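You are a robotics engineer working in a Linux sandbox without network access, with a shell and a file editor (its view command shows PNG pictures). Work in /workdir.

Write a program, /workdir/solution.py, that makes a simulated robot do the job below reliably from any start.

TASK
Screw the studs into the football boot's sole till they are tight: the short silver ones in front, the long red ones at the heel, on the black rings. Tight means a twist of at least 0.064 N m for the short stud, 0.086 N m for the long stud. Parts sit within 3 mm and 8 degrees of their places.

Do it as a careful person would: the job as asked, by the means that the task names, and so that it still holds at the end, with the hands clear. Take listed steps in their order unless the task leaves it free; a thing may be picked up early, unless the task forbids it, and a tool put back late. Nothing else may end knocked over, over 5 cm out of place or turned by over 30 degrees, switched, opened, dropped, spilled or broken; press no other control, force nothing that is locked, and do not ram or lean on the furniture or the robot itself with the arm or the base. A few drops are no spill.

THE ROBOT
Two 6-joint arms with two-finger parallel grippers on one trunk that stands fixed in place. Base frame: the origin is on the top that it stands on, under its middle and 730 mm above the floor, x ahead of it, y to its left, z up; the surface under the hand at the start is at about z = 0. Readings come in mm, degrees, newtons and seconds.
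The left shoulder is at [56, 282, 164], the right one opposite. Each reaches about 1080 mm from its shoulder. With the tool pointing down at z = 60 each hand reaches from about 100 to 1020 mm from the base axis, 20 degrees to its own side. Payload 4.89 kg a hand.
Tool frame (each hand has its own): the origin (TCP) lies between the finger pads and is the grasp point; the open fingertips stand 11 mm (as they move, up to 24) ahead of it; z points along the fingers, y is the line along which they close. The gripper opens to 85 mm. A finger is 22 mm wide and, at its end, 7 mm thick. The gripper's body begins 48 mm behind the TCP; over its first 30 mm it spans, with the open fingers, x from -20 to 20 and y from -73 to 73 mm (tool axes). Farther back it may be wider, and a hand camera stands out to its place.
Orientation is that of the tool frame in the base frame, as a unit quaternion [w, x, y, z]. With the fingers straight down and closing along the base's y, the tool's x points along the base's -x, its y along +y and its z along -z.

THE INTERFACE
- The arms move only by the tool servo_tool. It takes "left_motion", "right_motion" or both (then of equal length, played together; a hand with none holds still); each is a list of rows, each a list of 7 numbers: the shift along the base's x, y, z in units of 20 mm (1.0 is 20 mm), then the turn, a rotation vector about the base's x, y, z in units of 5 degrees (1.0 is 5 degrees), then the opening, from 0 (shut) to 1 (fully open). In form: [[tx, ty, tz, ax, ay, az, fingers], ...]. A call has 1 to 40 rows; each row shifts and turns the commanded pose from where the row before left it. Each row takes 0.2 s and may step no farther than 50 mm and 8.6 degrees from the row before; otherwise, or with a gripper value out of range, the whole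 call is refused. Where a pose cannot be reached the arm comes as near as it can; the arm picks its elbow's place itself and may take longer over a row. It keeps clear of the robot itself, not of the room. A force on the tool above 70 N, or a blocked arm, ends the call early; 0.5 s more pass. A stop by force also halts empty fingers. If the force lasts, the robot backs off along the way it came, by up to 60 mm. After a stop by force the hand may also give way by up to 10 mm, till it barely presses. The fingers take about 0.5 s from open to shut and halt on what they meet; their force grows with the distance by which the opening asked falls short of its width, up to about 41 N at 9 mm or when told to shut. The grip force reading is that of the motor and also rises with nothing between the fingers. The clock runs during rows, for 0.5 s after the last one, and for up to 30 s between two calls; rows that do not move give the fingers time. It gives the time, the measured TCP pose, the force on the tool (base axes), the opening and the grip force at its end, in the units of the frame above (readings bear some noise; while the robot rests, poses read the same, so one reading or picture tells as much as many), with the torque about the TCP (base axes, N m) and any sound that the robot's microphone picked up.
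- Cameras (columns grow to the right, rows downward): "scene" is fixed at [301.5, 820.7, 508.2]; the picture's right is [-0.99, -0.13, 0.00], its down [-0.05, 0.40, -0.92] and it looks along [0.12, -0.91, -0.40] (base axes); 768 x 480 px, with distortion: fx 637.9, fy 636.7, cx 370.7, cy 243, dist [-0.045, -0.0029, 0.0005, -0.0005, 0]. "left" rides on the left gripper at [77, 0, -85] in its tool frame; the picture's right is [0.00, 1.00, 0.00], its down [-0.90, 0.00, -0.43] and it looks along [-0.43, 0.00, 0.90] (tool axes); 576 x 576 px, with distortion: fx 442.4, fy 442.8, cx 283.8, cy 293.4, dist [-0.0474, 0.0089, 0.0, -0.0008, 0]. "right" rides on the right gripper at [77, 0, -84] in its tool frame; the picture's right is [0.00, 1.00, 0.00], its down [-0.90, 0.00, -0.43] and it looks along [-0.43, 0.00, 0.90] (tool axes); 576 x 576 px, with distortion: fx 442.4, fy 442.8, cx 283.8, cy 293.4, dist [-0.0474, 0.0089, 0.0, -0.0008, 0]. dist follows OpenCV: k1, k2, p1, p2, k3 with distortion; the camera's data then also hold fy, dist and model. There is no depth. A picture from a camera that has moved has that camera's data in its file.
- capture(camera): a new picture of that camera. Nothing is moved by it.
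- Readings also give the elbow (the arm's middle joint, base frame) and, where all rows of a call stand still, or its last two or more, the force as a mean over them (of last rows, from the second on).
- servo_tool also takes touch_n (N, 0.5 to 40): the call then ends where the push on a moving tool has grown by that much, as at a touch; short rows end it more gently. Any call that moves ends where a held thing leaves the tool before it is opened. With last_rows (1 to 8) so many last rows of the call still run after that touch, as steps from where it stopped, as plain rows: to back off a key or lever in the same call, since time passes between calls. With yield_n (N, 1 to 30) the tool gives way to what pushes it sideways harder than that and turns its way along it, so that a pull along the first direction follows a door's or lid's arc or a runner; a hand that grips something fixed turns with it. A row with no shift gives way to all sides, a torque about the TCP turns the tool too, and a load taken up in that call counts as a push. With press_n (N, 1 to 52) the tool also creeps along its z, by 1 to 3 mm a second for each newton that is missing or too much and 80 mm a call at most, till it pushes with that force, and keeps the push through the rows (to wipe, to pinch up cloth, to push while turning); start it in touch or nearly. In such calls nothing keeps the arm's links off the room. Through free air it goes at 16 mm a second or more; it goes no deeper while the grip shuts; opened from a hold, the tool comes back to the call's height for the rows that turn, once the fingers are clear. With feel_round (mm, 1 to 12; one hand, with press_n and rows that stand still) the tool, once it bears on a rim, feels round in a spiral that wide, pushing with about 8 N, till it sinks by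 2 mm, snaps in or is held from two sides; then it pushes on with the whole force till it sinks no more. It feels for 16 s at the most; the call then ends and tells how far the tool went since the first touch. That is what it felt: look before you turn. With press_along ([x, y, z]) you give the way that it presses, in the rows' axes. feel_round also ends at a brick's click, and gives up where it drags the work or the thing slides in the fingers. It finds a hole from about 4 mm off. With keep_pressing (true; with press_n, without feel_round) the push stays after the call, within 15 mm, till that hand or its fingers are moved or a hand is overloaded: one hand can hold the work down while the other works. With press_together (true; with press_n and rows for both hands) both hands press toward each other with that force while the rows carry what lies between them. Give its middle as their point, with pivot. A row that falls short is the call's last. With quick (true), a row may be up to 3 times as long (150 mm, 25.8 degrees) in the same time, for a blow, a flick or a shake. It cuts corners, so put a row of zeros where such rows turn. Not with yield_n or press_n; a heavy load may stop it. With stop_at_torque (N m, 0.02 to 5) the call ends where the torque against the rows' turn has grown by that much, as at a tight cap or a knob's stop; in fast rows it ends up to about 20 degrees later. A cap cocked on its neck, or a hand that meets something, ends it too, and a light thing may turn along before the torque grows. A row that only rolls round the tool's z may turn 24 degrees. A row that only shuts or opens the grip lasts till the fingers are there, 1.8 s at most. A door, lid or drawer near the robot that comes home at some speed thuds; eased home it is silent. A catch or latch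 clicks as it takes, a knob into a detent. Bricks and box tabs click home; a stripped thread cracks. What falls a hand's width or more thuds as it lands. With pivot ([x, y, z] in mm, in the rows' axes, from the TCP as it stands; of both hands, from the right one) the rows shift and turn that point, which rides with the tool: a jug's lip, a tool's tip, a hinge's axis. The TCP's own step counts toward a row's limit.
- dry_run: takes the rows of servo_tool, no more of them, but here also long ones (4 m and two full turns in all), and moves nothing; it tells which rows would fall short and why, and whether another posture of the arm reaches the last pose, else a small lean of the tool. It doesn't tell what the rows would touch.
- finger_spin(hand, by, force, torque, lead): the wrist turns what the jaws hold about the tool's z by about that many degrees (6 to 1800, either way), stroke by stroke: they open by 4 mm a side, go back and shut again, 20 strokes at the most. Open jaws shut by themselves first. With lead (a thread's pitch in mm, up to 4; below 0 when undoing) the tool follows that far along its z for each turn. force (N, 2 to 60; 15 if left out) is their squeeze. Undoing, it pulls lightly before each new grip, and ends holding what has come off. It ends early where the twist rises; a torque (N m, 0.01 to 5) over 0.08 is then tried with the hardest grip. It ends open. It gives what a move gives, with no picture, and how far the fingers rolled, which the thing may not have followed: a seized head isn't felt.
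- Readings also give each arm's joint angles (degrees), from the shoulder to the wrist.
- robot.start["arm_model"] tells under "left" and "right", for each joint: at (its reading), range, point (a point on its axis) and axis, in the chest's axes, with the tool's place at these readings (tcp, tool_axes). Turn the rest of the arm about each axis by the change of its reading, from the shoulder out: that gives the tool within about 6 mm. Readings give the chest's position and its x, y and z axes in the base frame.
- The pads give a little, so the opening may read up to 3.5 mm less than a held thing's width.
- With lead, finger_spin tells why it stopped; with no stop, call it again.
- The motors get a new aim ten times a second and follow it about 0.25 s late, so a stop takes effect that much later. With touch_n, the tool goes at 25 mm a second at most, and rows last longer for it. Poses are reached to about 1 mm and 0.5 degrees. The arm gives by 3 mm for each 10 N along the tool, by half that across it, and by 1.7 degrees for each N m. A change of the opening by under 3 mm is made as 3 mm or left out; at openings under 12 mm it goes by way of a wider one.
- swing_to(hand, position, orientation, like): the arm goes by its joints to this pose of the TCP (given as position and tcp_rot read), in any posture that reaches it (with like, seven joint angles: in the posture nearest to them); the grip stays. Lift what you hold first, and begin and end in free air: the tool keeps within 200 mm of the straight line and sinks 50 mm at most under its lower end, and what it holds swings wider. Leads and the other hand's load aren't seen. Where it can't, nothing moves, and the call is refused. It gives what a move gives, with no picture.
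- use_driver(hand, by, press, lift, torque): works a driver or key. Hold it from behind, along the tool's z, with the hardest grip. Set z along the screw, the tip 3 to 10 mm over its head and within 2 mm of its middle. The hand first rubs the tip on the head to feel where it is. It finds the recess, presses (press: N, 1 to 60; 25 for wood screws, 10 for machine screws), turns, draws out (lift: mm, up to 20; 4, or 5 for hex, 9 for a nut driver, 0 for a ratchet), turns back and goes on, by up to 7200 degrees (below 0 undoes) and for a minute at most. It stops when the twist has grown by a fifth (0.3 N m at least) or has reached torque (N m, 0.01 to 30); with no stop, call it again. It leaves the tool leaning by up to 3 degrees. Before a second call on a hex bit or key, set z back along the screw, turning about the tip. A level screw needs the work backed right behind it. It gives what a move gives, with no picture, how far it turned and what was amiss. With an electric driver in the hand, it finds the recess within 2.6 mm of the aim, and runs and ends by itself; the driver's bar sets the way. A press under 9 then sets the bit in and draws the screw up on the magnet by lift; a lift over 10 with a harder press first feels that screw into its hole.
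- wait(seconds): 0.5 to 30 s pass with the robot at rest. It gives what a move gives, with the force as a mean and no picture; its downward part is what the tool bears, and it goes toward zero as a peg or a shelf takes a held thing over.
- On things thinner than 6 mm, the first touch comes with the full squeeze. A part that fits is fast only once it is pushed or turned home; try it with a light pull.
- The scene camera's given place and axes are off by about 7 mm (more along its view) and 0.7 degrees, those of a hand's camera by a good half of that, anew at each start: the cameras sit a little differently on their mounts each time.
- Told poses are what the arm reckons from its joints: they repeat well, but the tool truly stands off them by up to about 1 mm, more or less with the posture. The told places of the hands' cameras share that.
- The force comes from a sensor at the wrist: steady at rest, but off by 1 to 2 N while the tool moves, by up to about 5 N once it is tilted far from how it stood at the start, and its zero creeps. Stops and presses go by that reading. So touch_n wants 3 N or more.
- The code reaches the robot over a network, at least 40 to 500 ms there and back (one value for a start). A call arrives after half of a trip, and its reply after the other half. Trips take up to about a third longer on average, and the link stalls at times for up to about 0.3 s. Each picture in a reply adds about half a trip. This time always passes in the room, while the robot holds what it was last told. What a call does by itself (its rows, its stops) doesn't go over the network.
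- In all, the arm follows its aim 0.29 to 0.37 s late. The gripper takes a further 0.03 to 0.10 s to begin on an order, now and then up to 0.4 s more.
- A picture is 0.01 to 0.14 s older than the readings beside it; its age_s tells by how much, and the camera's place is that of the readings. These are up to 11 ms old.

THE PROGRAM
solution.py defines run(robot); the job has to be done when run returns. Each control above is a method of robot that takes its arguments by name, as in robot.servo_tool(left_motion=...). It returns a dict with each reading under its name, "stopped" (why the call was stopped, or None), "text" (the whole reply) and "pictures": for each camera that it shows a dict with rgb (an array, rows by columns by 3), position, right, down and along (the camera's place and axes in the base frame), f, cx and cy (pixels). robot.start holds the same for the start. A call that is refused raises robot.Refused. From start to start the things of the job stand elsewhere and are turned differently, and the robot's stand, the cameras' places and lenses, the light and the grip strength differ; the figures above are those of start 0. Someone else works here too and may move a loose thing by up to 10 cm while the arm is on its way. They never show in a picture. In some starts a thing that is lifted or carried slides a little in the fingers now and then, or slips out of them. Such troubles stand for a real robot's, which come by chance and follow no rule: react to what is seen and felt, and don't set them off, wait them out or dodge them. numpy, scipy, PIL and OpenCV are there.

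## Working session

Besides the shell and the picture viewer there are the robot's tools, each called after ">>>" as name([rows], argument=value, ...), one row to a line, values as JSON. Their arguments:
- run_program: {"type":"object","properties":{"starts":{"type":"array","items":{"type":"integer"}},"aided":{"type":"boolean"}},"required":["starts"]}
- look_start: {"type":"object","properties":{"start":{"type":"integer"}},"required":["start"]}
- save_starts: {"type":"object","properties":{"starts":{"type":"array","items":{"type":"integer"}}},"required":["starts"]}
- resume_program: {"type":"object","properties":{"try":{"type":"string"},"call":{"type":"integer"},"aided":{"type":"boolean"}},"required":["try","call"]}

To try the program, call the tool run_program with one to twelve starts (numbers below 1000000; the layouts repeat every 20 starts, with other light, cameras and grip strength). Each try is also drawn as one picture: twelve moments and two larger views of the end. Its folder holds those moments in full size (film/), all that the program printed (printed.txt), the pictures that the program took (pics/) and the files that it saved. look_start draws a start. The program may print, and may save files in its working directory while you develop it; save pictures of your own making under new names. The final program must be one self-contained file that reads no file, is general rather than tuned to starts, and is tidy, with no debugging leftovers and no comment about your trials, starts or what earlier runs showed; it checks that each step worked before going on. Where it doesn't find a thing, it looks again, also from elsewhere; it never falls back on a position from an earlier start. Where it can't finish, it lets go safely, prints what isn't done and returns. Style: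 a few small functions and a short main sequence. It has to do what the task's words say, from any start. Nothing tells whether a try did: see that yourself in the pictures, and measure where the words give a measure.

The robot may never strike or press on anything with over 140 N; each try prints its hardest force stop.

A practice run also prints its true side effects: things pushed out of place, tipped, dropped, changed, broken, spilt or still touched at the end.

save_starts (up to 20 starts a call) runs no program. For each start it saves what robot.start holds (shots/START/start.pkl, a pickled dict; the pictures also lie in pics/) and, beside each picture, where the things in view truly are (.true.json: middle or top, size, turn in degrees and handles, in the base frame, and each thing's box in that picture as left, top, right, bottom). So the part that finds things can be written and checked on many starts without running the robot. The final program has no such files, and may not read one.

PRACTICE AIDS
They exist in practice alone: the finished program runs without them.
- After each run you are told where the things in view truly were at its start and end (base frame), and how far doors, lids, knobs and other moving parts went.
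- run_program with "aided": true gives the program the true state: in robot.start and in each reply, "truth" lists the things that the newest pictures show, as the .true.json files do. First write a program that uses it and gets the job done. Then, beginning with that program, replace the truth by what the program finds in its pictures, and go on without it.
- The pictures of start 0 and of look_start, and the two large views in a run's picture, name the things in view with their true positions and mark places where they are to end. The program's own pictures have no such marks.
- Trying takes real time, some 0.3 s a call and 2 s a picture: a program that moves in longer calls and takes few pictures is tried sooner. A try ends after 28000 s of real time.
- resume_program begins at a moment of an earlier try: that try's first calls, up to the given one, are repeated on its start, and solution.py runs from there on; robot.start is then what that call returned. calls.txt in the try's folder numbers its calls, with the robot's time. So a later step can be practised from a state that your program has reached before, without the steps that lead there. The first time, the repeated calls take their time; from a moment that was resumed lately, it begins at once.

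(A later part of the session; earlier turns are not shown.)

```bash
cd /workdir; ls; ls tmp runs | head -120; cat tmp/core.py
```

```text
pics
runs
shots
solution.py
start0
tmp
runs:
002_start0
003_start0
004_start0
004_start2
004_start6
004_start9
005_start0
006_start0
007_start0
008_start0
009_start0
010_start0
011_start0
012_start21
012_start22
012_start23
012_start24
012_start25
012_start27
012_start28
012_start30
013_start22
013_start23
013_start24
013_start25
013_start31
013_start32
013_start33
013_start34
014_start21
014_start27
014_start28
014_start33
014_start35
015_start40
015_start41
015_start47
015_start48
015_start50
015_start53
016_start61
016_start62
016_start63
016_start64
016_start69
016_start71
016_start75
016_start78
017_start32
017_start65
017_start66
017_start67
018_start80
018_start81
018_start82
018_start83
018_start84
018_start85
018_start86
018_start87
018_start88
018_start89
018_start90
018_start91
019_start92
019_start93
019_start94
019_start95
019_start96
019_start97
019_start98
020_start100
020_start101
020_start102
020_start103
020_start104
020_start105
021_start101
021_start105
021_start112
021_start113
021_start114
021_start115
021_start116
021_start117
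021_start118
021_start119
022_start106
022_start107
022_start113
022_start115
022_start116
022_start117
022_start118
022_start119

tmp:
a.png
a1.png
b1.py
b2.py
base.py
cal.pkl
core.py
core_v2.py
debug.py
drops.py
dump.py
lib.py
loose.py
loose_skin.py
m0.png
m12.png
m18.png
m6.png
mont.py
p.txt
probe1.py
probe2.py
"""Lays the spacer rings on a football boot's heel sockets and screws in its studs till they are tight.

The right hand works and sees by its own camera; the left arm is folded out of its way.
Lengths are in mm, angles in degrees, places in the base frame.
"""
from collections import namedtuple
from contextlib import suppress
from itertools import product

import cv2
import numpy as np
from scipy.ndimage import map_coordinates
from scipy.optimize import differential_evolution, least_squares
from scipy.spatial.transform import Rotation as Rot

UP = np.array([0.0, 0.0, 1.0])
STILL = np.zeros(3)
TIPS = 24.5  # the nearly shut fingertips stand this far ahead of the TCP
TRAVEL_Z = 190.0  # a TCP this high carries a stud clear of the studded sole
WORK_YAW = 75.0  # turns the gripper's narrow side to the boot and its camera away from it
SOLE_Z = 112.0
BLOCK_Z = 16.0
BLOCK_SIZE = np.array([170.0, 100.0])
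BRASS = np.float32([1, 0, -0.65])  # a mix of red and blue that sets brass, dull or glinting, off from a grey bore
# The sockets' mouths in the boot's frame (x toward the toe): two at the heel, four in front.
SOCKETS = np.array([[-94, 22.5, 114.6], [-94, -22.5, 114.6], [22, 29, 112], [22, -29, 112], [76, 24, 112], [76, -32, 112]])

# A part's rims are given by radius and height over the middle of its hexagon or ring.
Kind = namedtuple('Kind', 'name width grip_z seat_z twist rims')
HEXAGON = ((8, -4.5), (8, 4.5))
RING = Kind('spacer ring', 22, 42.5, SOLE_Z, 0, ((11, -2), (11, 2), (6.3, 2)))
LONG = Kind('long stud', 16, 41.8, SOLE_Z + 4, 0.086, ((2.2, -10.5), *HEXAGON, (4.5, 13.5)))
SHORT = Kind('short stud', 16, 41.8, SOLE_Z, 0.064, ((2.2, -10.5), *HEXAGON, (5, 9.5)))
STEPS = [(RING, 0), (RING, 1), (LONG, 0), (LONG, 1), (SHORT, 2), (SHORT, 3), (SHORT, 4), (SHORT, 5)]
LEANS = (0, 40, 90, 110, 180)  # a stud rests upright, on its shank's edge, on a flat, on its cone or upside down

Part = namedtuple('Part', 'kind middle heading lean')  # headed where it leans to, or else to a corner
Box = namedtuple('Box', 'x y heading length width top')
Grasp = namedtuple('Grasp', 'tcp yaw tilt righted')  # righted: the tilt at which to set the part down again


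class Trouble(Exception):
    """A step did not work."""


def spin(angle):
    return Rot.from_euler('z', angle, degrees=True)


def attitude(yaw, tilt=0):
    """The tool pointing down, leant over its closing line (camera side up) and then turned about the vertical."""
    return Rot.from_euler('ZY', [yaw, tilt + 180], degrees=True)


def wrap(angle, period=360):
    return (angle + period / 2) % period - period / 2


def bearing(vector):
    return np.degrees(np.arctan2(vector[1], vector[0]))


def gap(a, b):
    return np.hypot(a[0] - b[0], a[1] - b[1])


def above(point, z):
    return np.array([point[0], point[1], z], float)


def outside(box, points):
    """How far points lie outside an upright box."""
    along, across, up = spin(-box.heading).apply(points - above(box, box.top)).T
    return np.max([abs(along) - box.length / 2, abs(across) - box.width / 2, up], axis=0)


class Hand:
    """One arm with its gripper and camera."""

    def __init__(self, robot, side):
        self.robot, self.side, self.reply = robot, side, robot.start
        self.opening = 85
        self.mount = None  # the camera's place and rotation vector in the tool frame

    def read(self, name):
        return np.array(self.reply[f'{self.side}_{name}'], float)

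    @property
    def position(self):
        return self.read('position')

    @property
    def rotation(self):
        return Rot.from_quat(np.roll(self.read('tcp_rot'), -1))

    @property
    def wrist(self):
        return self.read('joint angles')[-1]

    @property
    def yaw(self):
        unwound = self.read('joint angles')[0] - self.wrist
        return unwound + wrap(bearing(self.rotation.apply([0, 1, 0])) - 90 - unwound)

    @property
    def tilt(self):
        along = (spin(-self.yaw) * self.rotation).apply(UP)
        return np.degrees(np.arctan2(-along[0], -along[2]))

    def rows(self, steps, opening=None):
        fingers = (self.opening if opening is None else opening) / 85
        return [[*map(float, np.r_[shift / 20, turn / 5]), fingers] for shift, turn in steps]

    def rests(self, count, opening=None):
        return self.rows([(STILL, STILL)] * count, opening)

    def rolls(self, angle, step, opening=None):
        """Rows that turn the tool about its axis, clockwise from above."""
        count = int(abs(angle) / step) + 1
        return self.rows([(STILL, -UP * angle / count)] * count, opening)

    def play(self, rows, **options):
        """Runs the rows and tells whether one of the options stopped them."""
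        for first in range(0, len(rows), 40):
            self.reply = self.robot.servo_tool(**{f'{self.side}_motion': rows[first:first + 40]}, **options)
            if self.reply['stopped']:
                if not options:
                    raise Trouble(self.reply['stopped'])
                return True
        return False

    def move(self, *stops, yaw=None, tilt=0, step=45, rest=1, **options):
        """Takes the TCP through the stops in straight lines, turning to yaw and tilt on the way."""
        begin = np.array([self.yaw, self.tilt])
        end = np.array([begin[0] if yaw is None else yaw, tilt])
        corners = np.array([self.position, *stops], float)
        lengths = np.linalg.norm(np.diff(corners, axis=0), axis=1) + 1e-6
        counts = np.ceil(np.maximum(lengths / step, lengths / lengths.sum() * np.linalg.norm(end - begin) / 7.5))
        way = np.concatenate([corners[:1]] + [np.linspace(a, b, int(n) + 1)[1:] for a, b, n in zip(corners, corners[1:], counts)])
        turns = [self.rotation] + [attitude(*angles) for angles in np.linspace(begin, end, len(way))[1:]]
        turns = [(b * a.inv()).as_rotvec(degrees=True) for a, b in zip(turns, turns[1:])]
        return self.play(self.rows(zip(np.diff(way, axis=0), turns)) + self.rests(rest), **options)

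    def settle(self, goal, tilt=0):
        """Moves to goal and takes up what the arm falls short by."""
        for _ in range(3):
            self.move(goal, tilt=tilt, step=12)
            if abs(self.position - goal).max() < 0.6:
                return

    def travel(self, goal, yaw):
        """Goes to goal by way of a height that clears the boot."""
        z = max(TRAVEL_Z, goal[2])
        stops = [above(self.position, z)] if self.position[2] < TRAVEL_Z - 30 else []
        self.move(*stops, above(goal, z), goal, yaw=yaw, rest=2)

    def feel_down(self, goal, tilt=0):
        """Sinks gently to goal, or to just short of what it touches twice on the way."""
        touched = np.inf
        while self.move(goal, tilt=tilt, step=2, touch_n=4):
            if touched - self.position[2] < 1:
                self.play(self.rows([(0.5 * UP, STILL)]))
                return
            touched = self.position[2]

    def rise(self):
        self.move(above(self.position, max(TRAVEL_Z, self.position[2])), tilt=self.tilt, step=25)

    def grip(self, opening):
        self.opening = opening
        self.play(self.rests(3))

    def holds(self, kind):
        return abs(self.read('opening') - kind.width) < 1.2

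    def look(self):
        picture = self.robot.capture(camera=self.side)['pictures'][self.side]
        if self.mount is None:
            axes = Rot.from_matrix(np.array([picture[k] for k in ('right', 'down', 'along')]).T)
            back = self.rotation.inv()
            self.mount = np.r_[back.apply(picture['position'] - self.position), (back * axes).as_rotvec()]
        return View(picture, self.position, self.rotation).set_mount(self.mount)

    def look_down(self, spot, z, yaw, ahead=0):
        """A picture with the TCP at height z and the camera over spot, or that far short of it."""
        self.travel(above(spot + spin(yaw).apply([77 - ahead, 0, 0]), z), yaw)
        return self.look()


class View:
    """A picture of a hand's camera, with the geometry that ties its pixels to places."""

    def __init__(self, picture, tcp, tool):
        self.rgb = picture['rgb'].astype(np.float32)
        self.lens = np.array([[picture['f'], 0, picture['cx']], [0, picture['fy'], picture['cy']], [0, 0, 1.0]])
        self.dist = np.array(picture['dist'], float)
        self.tcp, self.tool = tcp, tool
        self.place = self.axes = None

    def set_mount(self, mount):
        self.place = self.tcp + self.tool.apply(mount[:3])
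        self.axes = (self.tool * Rot.from_rotvec(mount[3:])).as_matrix()
        return self

    def pixel(self, points):
        q = (points - self.place) @ self.axes
        x, y = (np.clip(q[..., i] / np.maximum(q[..., 2], 1), -1.2, 1.2) for i in (0, 1))
        k1, k2, p1, p2, k3 = self.dist
        r = x * x + y * y
        g = 1 + r * (k1 + r * (k2 + r * k3))
        bent = np.stack([x * g + 2 * p1 * x * y + p2 * (r + 2 * x * x), y * g + p1 * (r + 2 * y * y) + 2 * p2 * x * y], -1)
        return bent * np.diag(self.lens)[:2] + self.lens[:2, 2]

    def cast(self, points, z):
        """Where the lines of sight to the points meet the level z."""
        rays = points - self.place
        return self.place + rays * (z - self.place[2]) / rays[..., 2:]

    def ahead(self, z):
        """Where the middle of the picture's part above the fingers meets the level z."""
        return self.cast(self.place + self.axes @ [0, -0.14, 1], z)

    def plan(self, centre, half, res):
        """The picture laid flat on the level through centre, and the place of each of its cells."""
        steps = np.arange(-half, half + res / 2, res)
        x, y = np.meshgrid(steps, steps)
        cells = np.stack([x, y, 0 * x], -1) + centre
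        uv = self.pixel(cells).astype(np.float32)
        return cv2.remap(self.rgb, uv[..., 0], uv[..., 1], cv2.INTER_LINEAR), cells


# ---- Reading pictures

def channels(rgb):
    return np.moveaxis(cv2.GaussianBlur(rgb, (0, 0), 1), -1, 0)


def lime(rgb):
    r, g, b = channels(rgb)
    return (g > 0.94 * r) & (b < 0.72 * g) & (g > 45)


def blue(rgb):
    r, g, b = channels(rgb)
    tint = (b - r) / (b + r + 6)
    rough = (tint > 0.17) & (b > 1.15 * g)
    return tint > 0.66 * np.percentile(tint[rough], 70) if rough.any() else rough


def morph(mask, operation, size):
    disc = cv2.getStructuringElement(cv2.MORPH_ELLIPSE, (int(size) | 1,) * 2)
    return cv2.morphologyEx(mask.astype(np.uint8), operation, disc) > 0


def regions(mask, least):
    """The mask's connected parts of at least that many cells, the largest first."""
    _, labels, stats, _ = cv2.connectedComponentsWithStats(mask.astype(np.uint8), connectivity=4)
    return [labels == i for i in np.argsort(-stats[1:, 4]) + 1 if stats[i, 4] >= least]


def hull(mask):
    filled = np.zeros(mask.shape, np.uint8)
    return cv2.fillConvexPoly(filled, cv2.convexHull(cv2.findNonZero(mask.astype(np.uint8))), 1) > 0


def sole_in(view):
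    """The middle of the lime sole and, if its toe and heel both show on either side of the strap, its heading."""
    flat, cells = view.plan(view.ahead(SOLE_Z), 300, 1.5)
    solid = morph(morph(lime(flat), cv2.MORPH_CLOSE, 3), cv2.MORPH_OPEN, 5)
    patches = [(cells[hull(m)].mean(0), hull(m).sum() * 1.5 ** 2) for m in regions(solid, 1500)]
    for toe, toe_area in patches:
        for heel, heel_area in patches:
            if 11500 < toe_area < 16000 and 4800 < heel_area < 7500 and 125 < gap(toe, heel) < 146:
                return (toe + heel) / 2, bearing(toe - heel)
    return (patches[0][0], None) if patches else (None, None)


def bore_near(view, guess, reach):
    """The middle of the dark bore in a brass socket within reach of guess, or None."""
    flat, cells = view.plan(guess, reach + 5, 0.2)
    r = np.hypot(*np.mgrid[-20:21, -20:21]).astype(np.float32) * 0.2
    score = cv2.matchTemplate(flat @ BRASS, np.clip(r - 2.2, 0, 0.6), cv2.TM_CCOEFF_NORMED, mask=np.float32(r < 3.9))
    score = np.nan_to_num(score, nan=0, posinf=0, neginf=0)
    if score.max() < 0.72:
        return None
    centre = cells[20:, 20:][np.unravel_index(score.argmax(), score.shape)].copy()
    spokes = spin(np.arange(0, 360, 7.5)[:, None]).apply([1, 0, 0])
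    radii = np.arange(1.4, 3.6, 0.05)
    brass = cv2.GaussianBlur(view.rgb @ BRASS, (0, 0), 0.7)
    for _ in range(2):
        uv = view.pixel(centre + spokes[:, None] * radii[:, None])
        slope = np.gradient(map_coordinates(brass, [uv[..., 1], uv[..., 0]], order=1), axis=1)
        weight = np.clip(slope - 0.5 * slope.max(1, keepdims=True), 1e-9, None)
        edge = weight @ radii / weight.sum(1)
        circle = least_squares(lambda x: spokes[:, :2] @ x[:2] + x[2] - edge, [0, 0, 2.5], loss='soft_l1', f_scale=0.15)
        centre[:2] += circle.x[:2]
    return centre


def ring_near(view, guess, reach):
    """The middle of the best dark ring within reach of guess, at its height, and how well it matches (up to 1)."""
    flat, cells = view.plan(guess, reach + 14, 0.5)
    r = np.hypot(*np.mgrid[-28:29, -28:29]).astype(np.float32) * 0.5
    colour = flat.max(-1) - flat.min(-1) + 0.3 * flat.max(-1)
    score = cv2.matchTemplate(colour, np.float32((r > 11) | (r < 6)), cv2.TM_CCOEFF_NORMED, mask=np.float32((r < 14) & (r > 3.5)))
    score = np.nan_to_num(score, nan=0, posinf=0, neginf=0)
    return cells[28:, 28:][np.unravel_index(score.argmax(), score.shape)], score.max()


def parts_on(flat, cells, block):
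    """The rings and studs that stand out from a blue patch of a plan."""
    res = gap(cells[0, 0], cells[0, 1])
    parts = []
    for blob in regions(morph(hull(block) & ~block, cv2.MORPH_OPEN, 3 / res), 150 / res ** 2):
< truncated lines 442-590 >
..., last=None):
    """The block's x, y and heading, and the parts that stand in it."""
    for spot in [(300, -125) if last is None else last, (300, -250), (420, -125), (200, -100), (330, 20)]:
        spot = above(spot, BLOCK_Z)
        for yaw in WORK_YAW, 0, 120:
            spot, heading, parts = block_in(hand.look_down(spot, 280, yaw, 75))
            if spot is None:
                break
            if heading is not None:
                return np.r_[spot[:2], heading], parts
    raise Trouble('the stud block is not to be seen')


class Bench:
    """What is known of the things on the table."""

    def __init__(self):
        self.boot = self.block = None
        self.parts, self.fitted, self.failed_grasps = [], [], []

    def survey(self, hand):
        for _ in range(3):
            self.boot = calibrate(hand, find_boot(hand))
            if self.boot is not None:
                self.block, self.parts = find_block(hand)
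                return
        raise Trouble("the boot's sockets are not to be seen")

    @property
    def clearing(self):
        """A place beside the block with room for the hand all round."""
        return np.array([390, self.block[1] - 260, 0])

    def platforms(self):
        """The sole, the block, the cradle's plate and the table."""
        return [Box(*self.boot, 274, 104, SOLE_Z), Box(*self.block, *BLOCK_SIZE, BLOCK_Z), Box(*self.boot, 280, 120, 12), Box(0, 0, 0, 3000, 3000, 0)]

    def bounds(self):
        """The room left to the leaflet behind the work, to the trunk and to the arm's own foot."""
        behind = max(self.boot[0], self.block[0]) + 170
        return [Box(behind + 500, 0, 0, 1000, 620, 300), Box(0, 0, 0, 140, 2000, 300), Box(60, -420, 0, 380, 380, 300)]

    def obstacles(self):
        standing = [Box(*part.middle[:2], 0, 20, 20, 36) for part in self.parts]
        fitted = [Box(*sockets_of(self.boot)[n, :2], 0, 18, 18, 138) for kind, n in self.fitted if kind is not RING]
        return self.platforms() + self.bounds() + standing + fitted

    def stray_at(self, view, speck, kind):
        """The true place of a speck that may lie higher than the table. None if it belongs there or is out of bounds."""
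        spots = [(view.cast(speck, box.top + 8), box) for box in self.platforms()]
        spot = next(spot for spot, box in spots if outside(box, spot - 9 * UP) < 0)
        known = [part.middle for part in self.parts] + [sockets_of(self.boot)[n] for k, n in self.fitted if k is kind]
        if all(outside(box, spot) > 55 for box in self.bounds()) and all(np.linalg.norm(spot - k) > 16 for k in known):
            return spot
        return None


# ---- Getting back a part that has got away

def find_stray(hand, bench, kind):
    """Searches the table, beginning near the hand, and looks at whatever may be the part from three sides."""
    middle = (bench.boot + bench.block) / 2
    posts = [(middle[0] + x, middle[1] + y, 90 if y < 300 else -90) for x in (-110, 110) for y in (-600, -380, -140, 100, 310)]
    tried = []
    hand.opening = 60
    for post in sorted(posts, key=lambda post: gap(post, hand.position)):
        view = hand.look_down(above(post, 0), 300, post[2])
        for spot in (bench.stray_at(view, speck, kind) for speck in specks_in(view, kind)):
            if spot is not None and all(gap(spot, other) > 5 for other in tried):
                tried.append(spot)
                place = above(spot, max(spot[2] + 77, 165 * (gap(spot, bench.boot) < 270)))
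                hand.travel(place, 90)
                views = []
                for yaw in 90, 0, -90:
                    hand.move(place, yaw=yaw, rest=2)
                    views.append(hand.look())
                part, score = part_in(views, kind, spot)
                if score > (120 if kind is RING else 93):
                    return part
    raise Trouble(f'the {kind.name} is not to be seen')


def gripper_points():
    """Points on the outside of the opened fingers, the body and the camera, in the tool frame."""
    sections = [(11, 16, TIPS), (11, 23, TIPS), (11, 26, 12), (11, 30, -5), (14, 48, -25), (20, 68, -55), (38, 25, -75), (40, 25, -120)]
    points = [(x * i, y * j, z) for x, y, z in sections for i in (-1, 0, 1) for j in (-1, 1)]
    return np.array(points + [(x, y, -70) for x in (60, 100) for y in (-25, 25)])


def leeway(kind):
    """By how much the fingers may stay above a grasp's height: at a ring they are sent down till they touch."""
    return 6 if kind is RING else 2.5


def plan_grasp(hand, bench, part):
    """The clearest, squarest grasp on a stray part that has not failed and lets it be turned toward upright."""
    midway = hand.yaw + hand.wrist  # the yaw at the middle of the wrist's range
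    period = 90 if part.lean % 180 else 60
    yaws = np.concatenate([part.heading + np.arange(0, 360, period), *(box.heading + np.arange(0, 360, 90) for box in bench.platforms()[:2])])
    points, obstacles, options = gripper_points(), bench.obstacles(), []
    for yaw, tilt, shift in product(midway + wrap(yaws - midway), (0, -18, 20, 40), (0, -5, 5)):
        aside = shift + (6 * np.sign(tilt) if part.kind is RING else 2.5 * (part.lean > 0))
        tcp = part.middle + attitude(yaw, tilt).apply([aside, 0, 4 - TIPS])
        room = min(3, *(outside(box, tcp + attitude(yaw, tilt).apply(points) + (leeway(part.kind) + 2) * UP).min() for box in obstacles))
        ends = [tilt + (lean - part.lean) * np.cos(np.radians(yaw - part.heading)) for lean in (0, 90, part.lean)]
        righted = next(end for end in ends if -21 < end < 73)
        askew = abs(wrap(yaw - part.heading, period)) * (part.kind is not RING)
        failed = any(gap(tcp, g.tcp) < 15 and abs(wrap(yaw - g.yaw, 180)) < 25 for g in bench.failed_grasps)
        if room > -2 and abs(yaw - midway) < 160 and abs(aside) < 8:
            merit = 20 * room + abs(righted - tilt) / 3 - abs(tilt) / 4 - askew - 2 * abs(shift) - 100 * failed
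            options.append((merit - abs(yaw - midway) / 100, Grasp(tcp, yaw, tilt, righted)))
    if not options:
        raise Trouble(f'the {part.kind.name} lies out of reach')
    return max(options, key=lambda option: option[0])[1]


def caught(hand):
    """Tells by a light pull whether what the fingers hold is fast."""
    z = hand.position[2]
    hand.play(hand.rows([(2 * UP, STILL)] * 2) + hand.rests(2))
    return hand.position[2] - z < 1 and hand.read('wrist_force')[2] < -2


def pick_up(hand, kind, grasp):
    """Grips a stray part and tells whether that worked."""
    hand.opening = 32
    hand.rise()
    hand.move(above(grasp.tcp, hand.position[2]), yaw=grasp.yaw, tilt=grasp.tilt)
    if not hand.move(grasp.tcp + 22 * UP, tilt=grasp.tilt, touch_n=7):
        hand.settle(grasp.tcp + 20 * UP, grasp.tilt)
        hand.feel_down(grasp.tcp, grasp.tilt)
    if hand.position[2] > grasp.tcp[2] + leeway(kind):
        return False
    hand.grip(0)
    return hand.read('opening') > 10 and not caught(hand)


def set_down(hand, bench, tilt):
    """Sets what the fingers hold on the table."""
    hand.travel(above(bench.clearing, TRAVEL_Z), -45)
    hand.move(above(bench.clearing, 70), above(bench.clearing, 45), tilt=tilt, rest=2)
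    hand.feel_down(above(bench.clearing, 5), tilt)
    hand.grip(32)
    hand.rise()


def take_stray(hand, bench, kind):
    """Like take_from_block, for a part that lies about. It is first stood upright where there is room."""
    for _ in range(6):
        part = find_stray(hand, bench, kind)
        grasp = plan_grasp(hand, bench, part)
        if not pick_up(hand, kind, grasp):
            bench.failed_grasps.append(grasp)
            let_go(hand, bench)
            continue
        offset = attitude(grasp.yaw).inv().apply(part.middle - hand.position)[0]
        hand.rise()
        if part.lean == grasp.tilt == 0 and abs(offset) < 2 and hand.holds(kind):
            hand.move(hand.position, yaw=WORK_YAW)
            return offset
        set_down(hand, bench, grasp.righted)
    raise Trouble(f'the {kind.name} could not be taken up again')


def let_go(hand, bench):
    """Frees the fingers without dropping anything and lifts them clear."""
    with suppress(Trouble):
        if hand.opening == 0 and hand.read('opening') > 10 and not caught(hand):
            hand.rise()
            set_down(hand, bench, 0)
    with suppress(Trouble):
        hand.grip(32)
        hand.rise()


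# ---- Taking and fitting a part

def take_from_block(hand, bench, kind):
    """Grips a part that stands in the block and tells how far its axis is off the TCP's, along the tool's x."""
    hand.opening = kind.width + 14
    for _ in range(4):
        part = next((p for p in bench.parts if p.kind is kind), None)
        seen = part and part_near(hand.look_down(part.middle, 165, WORK_YAW), kind, part.middle, 6)
        if seen:
            yaw = WORK_YAW + (0 if kind is RING else wrap(seen.heading - WORK_YAW, 60))
            hand.move(above(seen.middle, 150), above(seen.middle, 72), yaw=yaw, rest=2)
            if part_near(hand.look(), kind, seen.middle, 4):
                hand.move(above(seen.middle, 62), rest=0)
                if not hand.move(above(seen.middle, kind.grip_z), step=5, touch_n=5) or hand.position[2] < kind.grip_z + 1.5:
                    hand.grip(0)
                    if hand.holds(kind):
                        bench.parts = [p for p in bench.parts if p is not part]
                        offset = hand.rotation.inv().apply(above(seen.middle - hand.position, 0))[0]
                        hand.move(hand.position + 12 * UP, step=6, rest=0)
                        return offset
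                    hand.grip(kind.width + 14)
        bench.block, bench.parts = find_block(hand, bench.block)
    raise Trouble(f'no {kind.name} could be taken')


def aim(hand, bench, kind, number, offset, z):
    """Brings the held part over a socket with the TCP at height z, and tells where the socket is."""
    yaw = hand.yaw
    for _ in range(3):
        expected = sockets_of(bench.boot)[number]
        hand.travel(above(expected, 178), yaw)
        if not hand.holds(kind):
            raise Trouble(f'the {kind.name} slipped out of the fingers')
        socket = bore_near(hand.look(), expected, 9)
        if socket is not None:
            bench.boot[:2] += (socket - expected)[:2]
            hand.settle(above(socket - hand.rotation.apply([offset, 0, 0]), z))
            return socket
        bench.boot = find_boot(hand)
    raise Trouble('the socket is not to be seen')


def lay_ring(hand, bench, kind, number, offset):
    socket = aim(hand, bench, kind, number, offset, SOLE_Z + TIPS + 10)
    hand.move(above(hand.position, SOLE_Z + TIPS + 1.2), step=3, touch_n=4)
    hand.grip(kind.width + 8)
    hand.move(above(hand.position, 180), step=15, rest=2)
    middle, match = ring_near(hand.look(), above(socket, SOLE_Z + 4), 8)
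    if match < 0.6 or gap(middle, socket) > 1.8:
        raise Trouble('the ring is not round its socket')


def start_thread(hand, bench, kind, number, offset):
    """Sets the held stud into its socket and turns it till the thread has it. Tells where the socket is."""
    yaw = hand.yaw
    for attempt in range(3):
        socket = aim(hand, bench, kind, number, offset, kind.seat_z + TIPS + 16)
        hand.play(hand.rests(7), press_n=5)
        if attempt:
            hand.play(hand.rests(3), press_n=6, feel_round=3)
        hand.play(hand.rolls(165 - hand.wrist, 14), press_n=4)
        if not hand.holds(kind):
            raise Trouble(f'the {kind.name} slipped out of the fingers')
        if caught(hand):
            return socket
        hand.move(above(hand.position, 178))
        hand.move(hand.position, yaw=yaw)
    raise Trouble('the thread does not catch')


def regrip(hand, kind):
    """Lets go of the stud, winds the wrist back by whole flats and grips again."""
    loose = kind.width + 10
    back = 60 * ((hand.wrist + 150) // 60)
    hand.opening = 0
    hand.play(hand.rests(2, loose) + hand.rolls(-back, 23.5, loose) + hand.rests(1, loose) + hand.rests(3))
    if not hand.holds(kind):
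        raise Trouble(f'the {kind.name} is not between the fingers')


def snug(hand, kind):
    """Turns on in small steps and tells whether the twist rose well over what is tight."""
    if hand.wrist > 130:
        regrip(hand, kind)
    for _ in range(14):
        hand.play(hand.rolls(2.5, 5) + hand.rests(2))
        if hand.read('torque')[2] > kind.twist + 0.07:
            return True
    return False


def screw_in(hand, bench, kind, number, offset):
    socket = start_thread(hand, bench, kind, number, offset)
    hand.grip(kind.width + 10)
    hand.settle(above(socket, kind.seat_z + TIPS + 2.3))
    turned = 0
    while turned < 2700:
        regrip(hand, kind)
        begin = hand.wrist
        stopped = hand.play(hand.rolls(165 - begin, 23.5 if turned < 1100 else 12), stop_at_torque=0.06)
        turned += hand.wrist - begin
        if stopped and snug(hand, kind):
            break
    if not 1500 < turned < 2700:
        raise Trouble(f'the {kind.name} does not get tight on its seat')
    hand.grip(kind.width + 10)
    hand.move(above(hand.position, 180), step=20, rest=0)


def fit(hand, bench, kind, number):
    """Fits one part to its socket, going after it if it gets away."""
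    for take in take_from_block, take_stray, take_stray, take_stray:
        try:
            offset = take(hand, bench, kind)
            (lay_ring if kind is RING else screw_in)(hand, bench, kind, number, offset)
            bench.fitted.append((kind, number))
            return
        except Trouble as trouble:
            print(f'Socket {number + 1}: {trouble}')
            let_go(hand, bench)


def fold_away(left):
    """Draws the left arm in and turns it toward the trunk, high over the table."""
    base = above(left.robot.start['arm_model']['left']['point'][0], 0)
    heading = left.read('joint angles')[0]
    here = spin(heading).apply(left.position - base)
    folded = np.array([200, here[1], 620])
    way = [base + spin(-heading).apply(p) for p in np.linspace(here, folded, 14)]
    way += [base + spin(-a).apply(folded) for a in np.linspace(heading, 55, 11)[1:]]
    left.play(left.rows((shift, STILL) for shift in np.diff(way, axis=0)) + left.rests(1))


def run(robot):
    hand, bench = Hand(robot, 'right'), Bench()
    try:
        fold_away(Hand(robot, 'left'))
        hand.move(above(hand.position, 350), [330, -100, 330], yaw=0)
        bench.survey(hand)
        for kind, number in STEPS:
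            if kind is not LONG or (RING, number) in bench.fitted:
                fit(hand, bench, kind, number)
        hand.move(above(hand.position, 280))
    except (Trouble, robot.Refused) as trouble:
        print(f'Stopped: {trouble}')
        let_go(hand, bench)
    for kind, number in STEPS:
        if (kind, number) not in bench.fitted:
            print(f'Not done: the {kind.name} of socket {number + 1}')
```

```bash
cd /workdir; cat tmp/debug.py; cat tmp/drops.py; cat tmp/show.py; cat tmp/lib.py
```

```text
# ---- development instrumentation
import pickle, re, sys, traceback
np.set_printoptions(precision=2, suppress=True, linewidth=220)
V = open('verbose.txt', 'w'); LOG = []; CALLS = [0]
def note(*a): print(*a, file=V, flush=True)
_play, _look, _run = Hand.play, Hand.look, run
def who(depth=2):
    f = sys._getframe(depth); names = []
    while f and f.f_code.co_name not in ('run', '<module>'):
        if f.f_code.co_name not in ('wrapped', 'play', 'noted', 'look', '<lambda>'): names.append(f.f_code.co_name)
        f = f.f_back
    return '<'.join(names[:3])
def play(self, rows, **o):
    try: return _play(self, rows, **o)
    finally: noted(self, rows, o)
def noted(self, rows, o):
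    l = self.reply; k = self.side
    extra = [x[:200] for x in l['text'].split('\n') if not x.startswith(('left_', 'right_', 'chest', 'time', 'right joints', 'left joints', 'head pan'))]
    note(f"  #{CALLS[0]} t{l['time']} {who()} n{len(rows)} {o or ''} {l[k+'_position']} y{self.yaw:.1f} p{self.tilt:.1f} F{l[k+'_wrist_force']} Tz {l[k+'_torque'][2]} op {l[k+'_opening']} {l[k+'_finger_force']} j6 {self.wrist}", extra or '')
class Spy:
    def __init__(s, r): s._r = r; s.start = r.start; s.last = None; s.Refused = r.Refused
    def __getattr__(s, n):
        f = getattr(s._r, n)
        def g(**k):
            CALLS[0] += 1; s.last = f(**k); return s.last
        return g
def look(self):
    v = _look(self); r = self.robot.last; T = r.get('truth') or []
    P = dict(r['pictures'][self.side]); P['rgb'] = cv2.imencode('.png', P['rgb'])[1]
    LOG.append(dict(tag=who(), call=CALLS[0], pic=P, p=self.position, q=self.rotation.as_quat(), mount=self.mount, truth=T, op=float(self.read('opening'))))
    near = [f"{t['name']} {self.rotation.inv().apply(t['centre'] - self.position)} tilt {t['tilt']}" for t in T if t['name'] in ('short stud', 'long stud', 'spacer ring') and np.linalg.norm(t['centre'] - self.position) < 34]
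    if 'find_stray' in who(): near = [f"{t['name']} {t['centre']} tilt {t['tilt']}" for t in T if t['name'] in ('short stud', 'long stud', 'spacer ring') and gap(t['centre'], self.position) < 25]
    note(f'  #{CALLS[0]} LOOK {len(LOG) - 1} {who()}', near or '')
    return v
Hand.play, Hand.look = play, look
def trace(name, loud=False):
    f = globals().get(name)
    if f is None: return
    def wrapped(*a, **k):
        try: r = f(*a, **k)
        except Trouble as e:
            note(f'TROUBLE {name}: {e}')
            if loud: print(f'#{CALLS[0]} {name} trouble: {e}')
            raise
        note(f'{name} ->', re.sub(r'Kind\(name=(.*?),.*?\)\)\)', r'\1', ' '.join(str(r).split()))[:200]); return r
    globals()[name] = wrapped
for n in ('find_boot calibrate find_block part_near ring_near aim caught snug take_from_block start_thread sole_in part_in plan_grasp pick_up take_stray').split(): trace(n)
def run(robot):
    try: _run(Spy(robot))
    finally: pickle.dump(LOG, open('log.pkl', 'wb'))

# ---- deliberate drops
STEPS = [(RING, 0), (LONG, 0), (SHORT, 2)]
_aim = aim; DROPPED = set()
def aim(hand, bench, kind, number, offset, z):
    if (kind, number) not in DROPPED:
        DROPPED.add((kind, number))
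        rng = np.random.default_rng(int(bench.boot[0] * 70 + bench.boot[1] * 10) + len(DROPPED))
        hand.move(above(hand.position, 190))
        d = above(sockets_of(bench.boot)[number], 190) - hand.position
        n = int(np.linalg.norm(d) / 45) + 1; k = rng.integers(0, n + 1)
        hand.play(hand.rows([(d / n, STILL)] * k) + hand.rows([(d / n, STILL)] * (n - k), kind.width + 5) + hand.rests(3, kind.width + 5))
        hand.grip(0)
    return _aim(hand, bench, kind, number, offset, z)
def screw_in(hand, bench, kind, number, offset):
    start_thread(hand, bench, kind, number, offset)
    hand.grip(kind.width + 10)
    hand.move(above(hand.position, 180), step=20, rest=0)
import sys, re
f, a, b = sys.argv[1], int(sys.argv[2]), int(sys.argv[3]); n = 0
for l in open(f'/workdir/runs/{f}/verbose.txt'):
    m = re.match(r'\s+#(\d+)', l)
    if m: n = int(m.group(1))
    if a <= n <= b and (len(sys.argv) < 5 or re.search(sys.argv[4], l)):
        l = re.sub(r'np.float64\((-?\d+\.\d)\d*\)', r'\1', l); l = re.sub(r' t\d+\.\d|array|Part|kind=|middle=|heading=| Tz \S+|<take_stray|<fit|<find_stray', '', l)
        l = re.sub(r'\(right hand\): |; the commanded.*', '', l)
        print(' '.join(l.split())[:170])
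import pickle, sys, time, os
sys.path.insert(0, '/workdir/tmp')
from core import *
np.set_printoptions(precision=1, suppress=True, linewidth=200)
KINDS = {k.name: k for k in (RING, LONG, SHORT)}
def load(path):
    L = pickle.load(open(path, 'rb'))
    for l in L:
        P = dict(l['pic']); P['rgb'] = cv2.imdecode(P['rgb'], 1)
        l['view'] = View(P, l['p'], Rot.from_quat(l['q'])).set_mount(l['mount'])
    return L
def sheet(ims, cols, path='/workdir/tmp/a.png'):
    h, w = ims[0].shape[:2]
    W = np.zeros((h * -(-len(ims) // cols), w * cols, 3), np.uint8)
    for i, im in enumerate(ims): W[i // cols * h:i // cols * h + h, i % cols * w:i % cols * w + w] = np.clip(im if im.ndim == 3 else im[..., None], 0, 255)
    cv2.imwrite(path, W[..., ::-1])
def groups(L):
    G = [l for l in L if 'part' in l]
    return [G[i:i + 3] for i in range(0, len(G), 3)]
RUNS = [f'/workdir/runs/019_start{s}/log.pkl' for s in (92, 93, 94, 95, 98)]
```

```bash
cd /workdir; sed -n 296,480p tmp/core.py
```

```text
        centre[:2] += circle.x[:2]
    return centre


def ring_near(view, guess, reach):
    """The middle of the best dark ring within reach of guess, at its height, and how well it matches (up to 1)."""
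    flat, cells = view.plan(guess, reach + 14, 0.5)
    r = np.hypot(*np.mgrid[-28:29, -28:29]).astype(np.float32) * 0.5
    colour = flat.max(-1) - flat.min(-1) + 0.3 * flat.max(-1)
    score = cv2.matchTemplate(colour, np.float32((r > 11) | (r < 6)), cv2.TM_CCOEFF_NORMED, mask=np.float32((r < 14) & (r > 3.5)))
    score = np.nan_to_num(score, nan=0, posinf=0, neginf=0)
    return cells[28:, 28:][np.unravel_index(score.argmax(), score.shape)], score.max()


def parts_on(flat, cells, block):
    """The rings and studs that stand out from a blue patch of a plan."""
    res = gap(cells[0, 0], cells[0, 1])
    parts = []
    for blob in regions(morph(hull(block) & ~block, cv2.MORPH_OPEN, 3 / res), 150 / res ** 2):
        spots = cells[hull(blob)]
        if len(spots) * res ** 2 < 620:
            r, g, _ = np.median(flat[blob], 0)
            middle = spots.mean(0)
            hollow = blue(flat)[np.linalg.norm(cells - middle, axis=-1) < 2.5].mean() > 0.5
            corner = np.degrees(np.angle(np.sum(((spots - middle) @ [1, 1j, 0]) ** 6))) / 6
            parts.append(Part(LONG if r > 1.7 * g else RING if hollow else SHORT, middle, corner, 0))
    return parts


def part_near(view, kind, spot, reach):
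    """The part of that kind that stands in the block within reach of spot, or None."""
    flat, cells = view.plan(spot, reach + 28, 0.25)
    parts = [p for block in regions(blue(flat), 8000)[:1] for p in parts_on(flat, cells, block)]
    return next((p for p in parts if p.kind is kind and gap(p.middle, spot) < reach), None)


def block_in(view):
    """The middle of the blue stud block and, if all of it shows, its heading and its parts."""
    flat, cells = view.plan(view.ahead(25), 280, 0.7)
    patches = regions(blue(flat), 4000)
    for patch in patches:
        middle, size, angle = cv2.minAreaRect(cells[patch][:, :2].astype(np.float32))
        if np.all(abs(np.sort(size)[::-1] - BLOCK_SIZE) < 12) and patch.sum() * 0.7 ** 2 > 0.7 * BLOCK_SIZE.prod():
            return above(middle, BLOCK_Z), angle + 90 * (size[0] < size[1]), parts_on(flat, cells, patch)
    bluest = max(patches, key=lambda patch: flat[patch][:, 2].mean() / flat[patch][:, 1].mean(), default=None)
    return None if bluest is None else cells[bluest].mean(0), None, []


def oddness(flat, res, kind):
    """How much each cell of a plan differs from all that lies a part's length away (up to 1). Shadows are no studs."""
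    flat = cv2.GaussianBlur(flat, (0, 0), 0.7)
    light = flat.sum(-1) + 30
    tint = (flat + 10) / light[..., None]
    odd = np.ones_like(light)
    for shift in spin(np.arange(0, 360, 20)[:, None]).apply([28 / res, 0, 0])[:, :2].astype(int):
        contrast = np.log(light / np.roll(light, shift, (0, 1))) * (-1 if kind is RING else 1)
        odd = np.minimum(odd, 10 * np.linalg.norm(tint - np.roll(tint, shift, (0, 1)), axis=-1) + 2 * np.maximum(contrast - 0.2, 0))
    return odd


def specks_in(view, kind):
    """Where things of the part's size and colour seem to lie on the table."""
    flat, cells = view.plan(view.ahead(8), 230, 1)
    odd = (oddness(flat, 1, kind) > 0.35) & (view.pixel(cells)[..., 1] < 360)
    for blob in regions(morph(odd, cv2.MORPH_OPEN, 5), 90):
        r, g, b = colour = np.median(flat[blob], 0)
        dark = colour.mean() < np.median(flat[morph(blob, cv2.MORPH_DILATE, 35)].mean(-1))
        alike = r > 1.7 * g if kind is LONG else 0.8 * b < r < 1.4 * b and dark == (kind is RING)
        if alike and np.ptp(cells[blob], axis=0).max() < 45:
            yield cells[hull(blob)].mean(0)


def grain(flat):
    """The edges in a plan, as complex numbers at twice their normal's angle; a clear edge has length 1."""
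    dy, dx = np.gradient(np.log(cv2.GaussianBlur(flat, (0, 0), 0.8) + 20), axis=(0, 1))
    return ((dx + 1j * dy) ** 2).sum(-1) / ((dx ** 2 + dy ** 2).sum(-1) + 0.06 ** 2)


def edges_of(kind):
    """Short pieces of a part's edges, each by its two ends."""
    turns, pieces = np.arange(0, 361, 10)[:, None], []
    for radius, height in kind.rims:
        off_flat = wrap(turns - 30, 60) * ((radius, height) in HEXAGON)
        rim = spin(turns).apply([radius, 0, 0]) / np.cos(np.radians(off_flat)) + height * UP
        pieces += zip(rim, rim[1:])
        if (radius, height) == HEXAGON[0]:
            pieces += [(corner + h * UP, corner + (h + 1) * UP) for corner in rim[:-1:6] for h in range(9)]
    return np.array(pieces)


def part_in(views, kind, spot):
    """The part near spot whose place and edges best explain the views, and how well they do (about 100 and more)."""
    res, half = 0.4, 60
    flats = [view.plan(spot, half, res)[0] for view in views]
    blobs = [cv2.GaussianBlur(oddness(flat, res, kind), (0, 0), 7 / res) for flat in flats]
    grains = [grain(flat) for flat in flats]
    pieces, (radii, heights) = edges_of(kind), np.transpose(kind.rims)

    def read(plan, points):
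        return map_coordinates(plan, [(points[..., 1] - spot[1] + half) / res, (points[..., 0] - spot[0] + half) / res], order=1)

    def misfit(x, lean):
        turn = (spin(x[3][:, None]) * Rot.from_euler('YZ', [lean, 30 * (lean % 180 > 0)], degrees=True)).as_matrix()
        ends = pieces.transpose(1, 0, 2)[:, None] @ turn.transpose(0, 2, 1) + x[:3].T[:, None]
        score = 0
        for view, blob, edges in zip(views, blobs, grains):
            toward = (view.place - spot) @ turn / np.linalg.norm(view.place - spot)
            onward = pieces.mean(1) + np.multiply.outer([2, 5, 9], toward[:, None])
            shown = (np.hypot(onward[..., 0], onward[..., 1]) > np.interp(onward[..., 2], heights, radii, 0, 0)).all(0)
            a, b = view.cast(ends, spot[2])
            way = (b - a) @ [1, 1j, 0]
            match = -(read(edges, (a + b) / 2) * np.exp(-2j * np.angle(way))).real
            score += ((match - 0.25) * abs(way) * shown).sum(1)
            score += 100 * read(blob, view.cast(x[:3].T, spot[2])) / blob[75:-75, 75:-75].max()
        return -score / len(views)

    bounds = [*zip(spot - [14, 14, 20], spot + [14, 14, 20]), (-200, 200)]
    fits = {lean: differential_evolution(misfit, bounds, (lean,), 'rand1bin', 150, 15, 0.002, (0.3, 0.8), 0.9, seed=0,
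                                         polish=False, updating='deferred', vectorized=True)
            for lean in ([0] if kind is RING else LEANS)}
    lean = min(fits, key=lambda lean: fits[lean].fun)
    return Part(kind, fits[lean].x[:3], fits[lean].x[3], lean), -fits[lean].fun


# ---- Finding the boot and the block

def sockets_of(boot):
    return spin(boot[2]).apply(SOCKETS) + above(boot, 0)


def find_boot(hand):
    """The boot's x, y and heading, to a few mm."""
    for spot in [(310, 190), (250, 80), (420, 250), (200, 280), (420, 50), (330, -80)]:
        spot, yaw = above(spot, SOLE_Z), 0
        for _ in range(3):
            middle, heading = sole_in(hand.look_down(spot, 310, yaw, 90))
            if middle is None:
                break
            if heading is not None and gap(middle, spot) < 20:
                return np.r_[(middle + spin(heading).apply([18.5, 0, 0]))[:2], heading + 1]
            spot, yaw = middle, yaw + 60 if heading is None else wrap(heading + 90, 180)
    raise Trouble('the boot is not to be seen')


def calibrate(hand, boot):
    """Fits the camera's mount and the boot's place to the front sockets, seen from all round. None if they don't agree."""
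    views = []
    for yaw, z in (-100, 230), (0, 260), (110, 230), (120, 175), (10, 175), (-100, 175):
        hand.move(above(sockets_of(boot)[2:].mean(0), z), yaw=yaw, rest=2)
        views.append(hand.look())

    def misfit(x, seen):
        errors = [view.set_mount(x[:6]).pixel(sockets_of(x[6:])[k]) - uv for view, k, uv in seen]
        return np.concatenate(errors + [(x[:6] - hand.mount) / [20, 20, 20, .03, .03, .03]])

    x = np.r_[hand.mount, boot]
    for reach in 18, 4:
        bores = [(view, k, bore_near(view.set_mount(x[:6]), sockets_of(x[6:])[k], reach)) for view in views for k in range(2, 6)]
        seen = [(view, k, view.pixel(bore)) for view, k, bore in bores if bore is not None]
        fit = least_squares(misfit, x, args=(seen,), loss='soft_l1', f_scale=0.5, x_scale=[1, 1, 1, .01, .01, .01, 1, 1, 1])
        x = fit.x
    if len(seen) < 16 or np.percentile(abs(fit.fun), 90) > 1.5:
        return None
    hand.mount = x[:6]
    return x[6:]


def find_block(hand, last=None):
    """The block's x, y and heading, and the parts that stand in it."""
    for spot in [(300, -125) if last is None else last, (300, -250), (420, -125), (200, -100), (330, 20)]:
        spot = above(spot, BLOCK_Z)
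        for yaw in WORK_YAW, 0, 120:
            spot, heading, parts = block_in(hand.look_down(spot, 280, yaw, 75))
            if spot is None:
                break
            if heading is not None:
                return np.r_[spot[:2], heading], parts
    raise Trouble('the stud block is not to be seen')


class Bench:
    """What is known of the things on the table."""

    def __init__(self):
        self.boot = self.block = None
```

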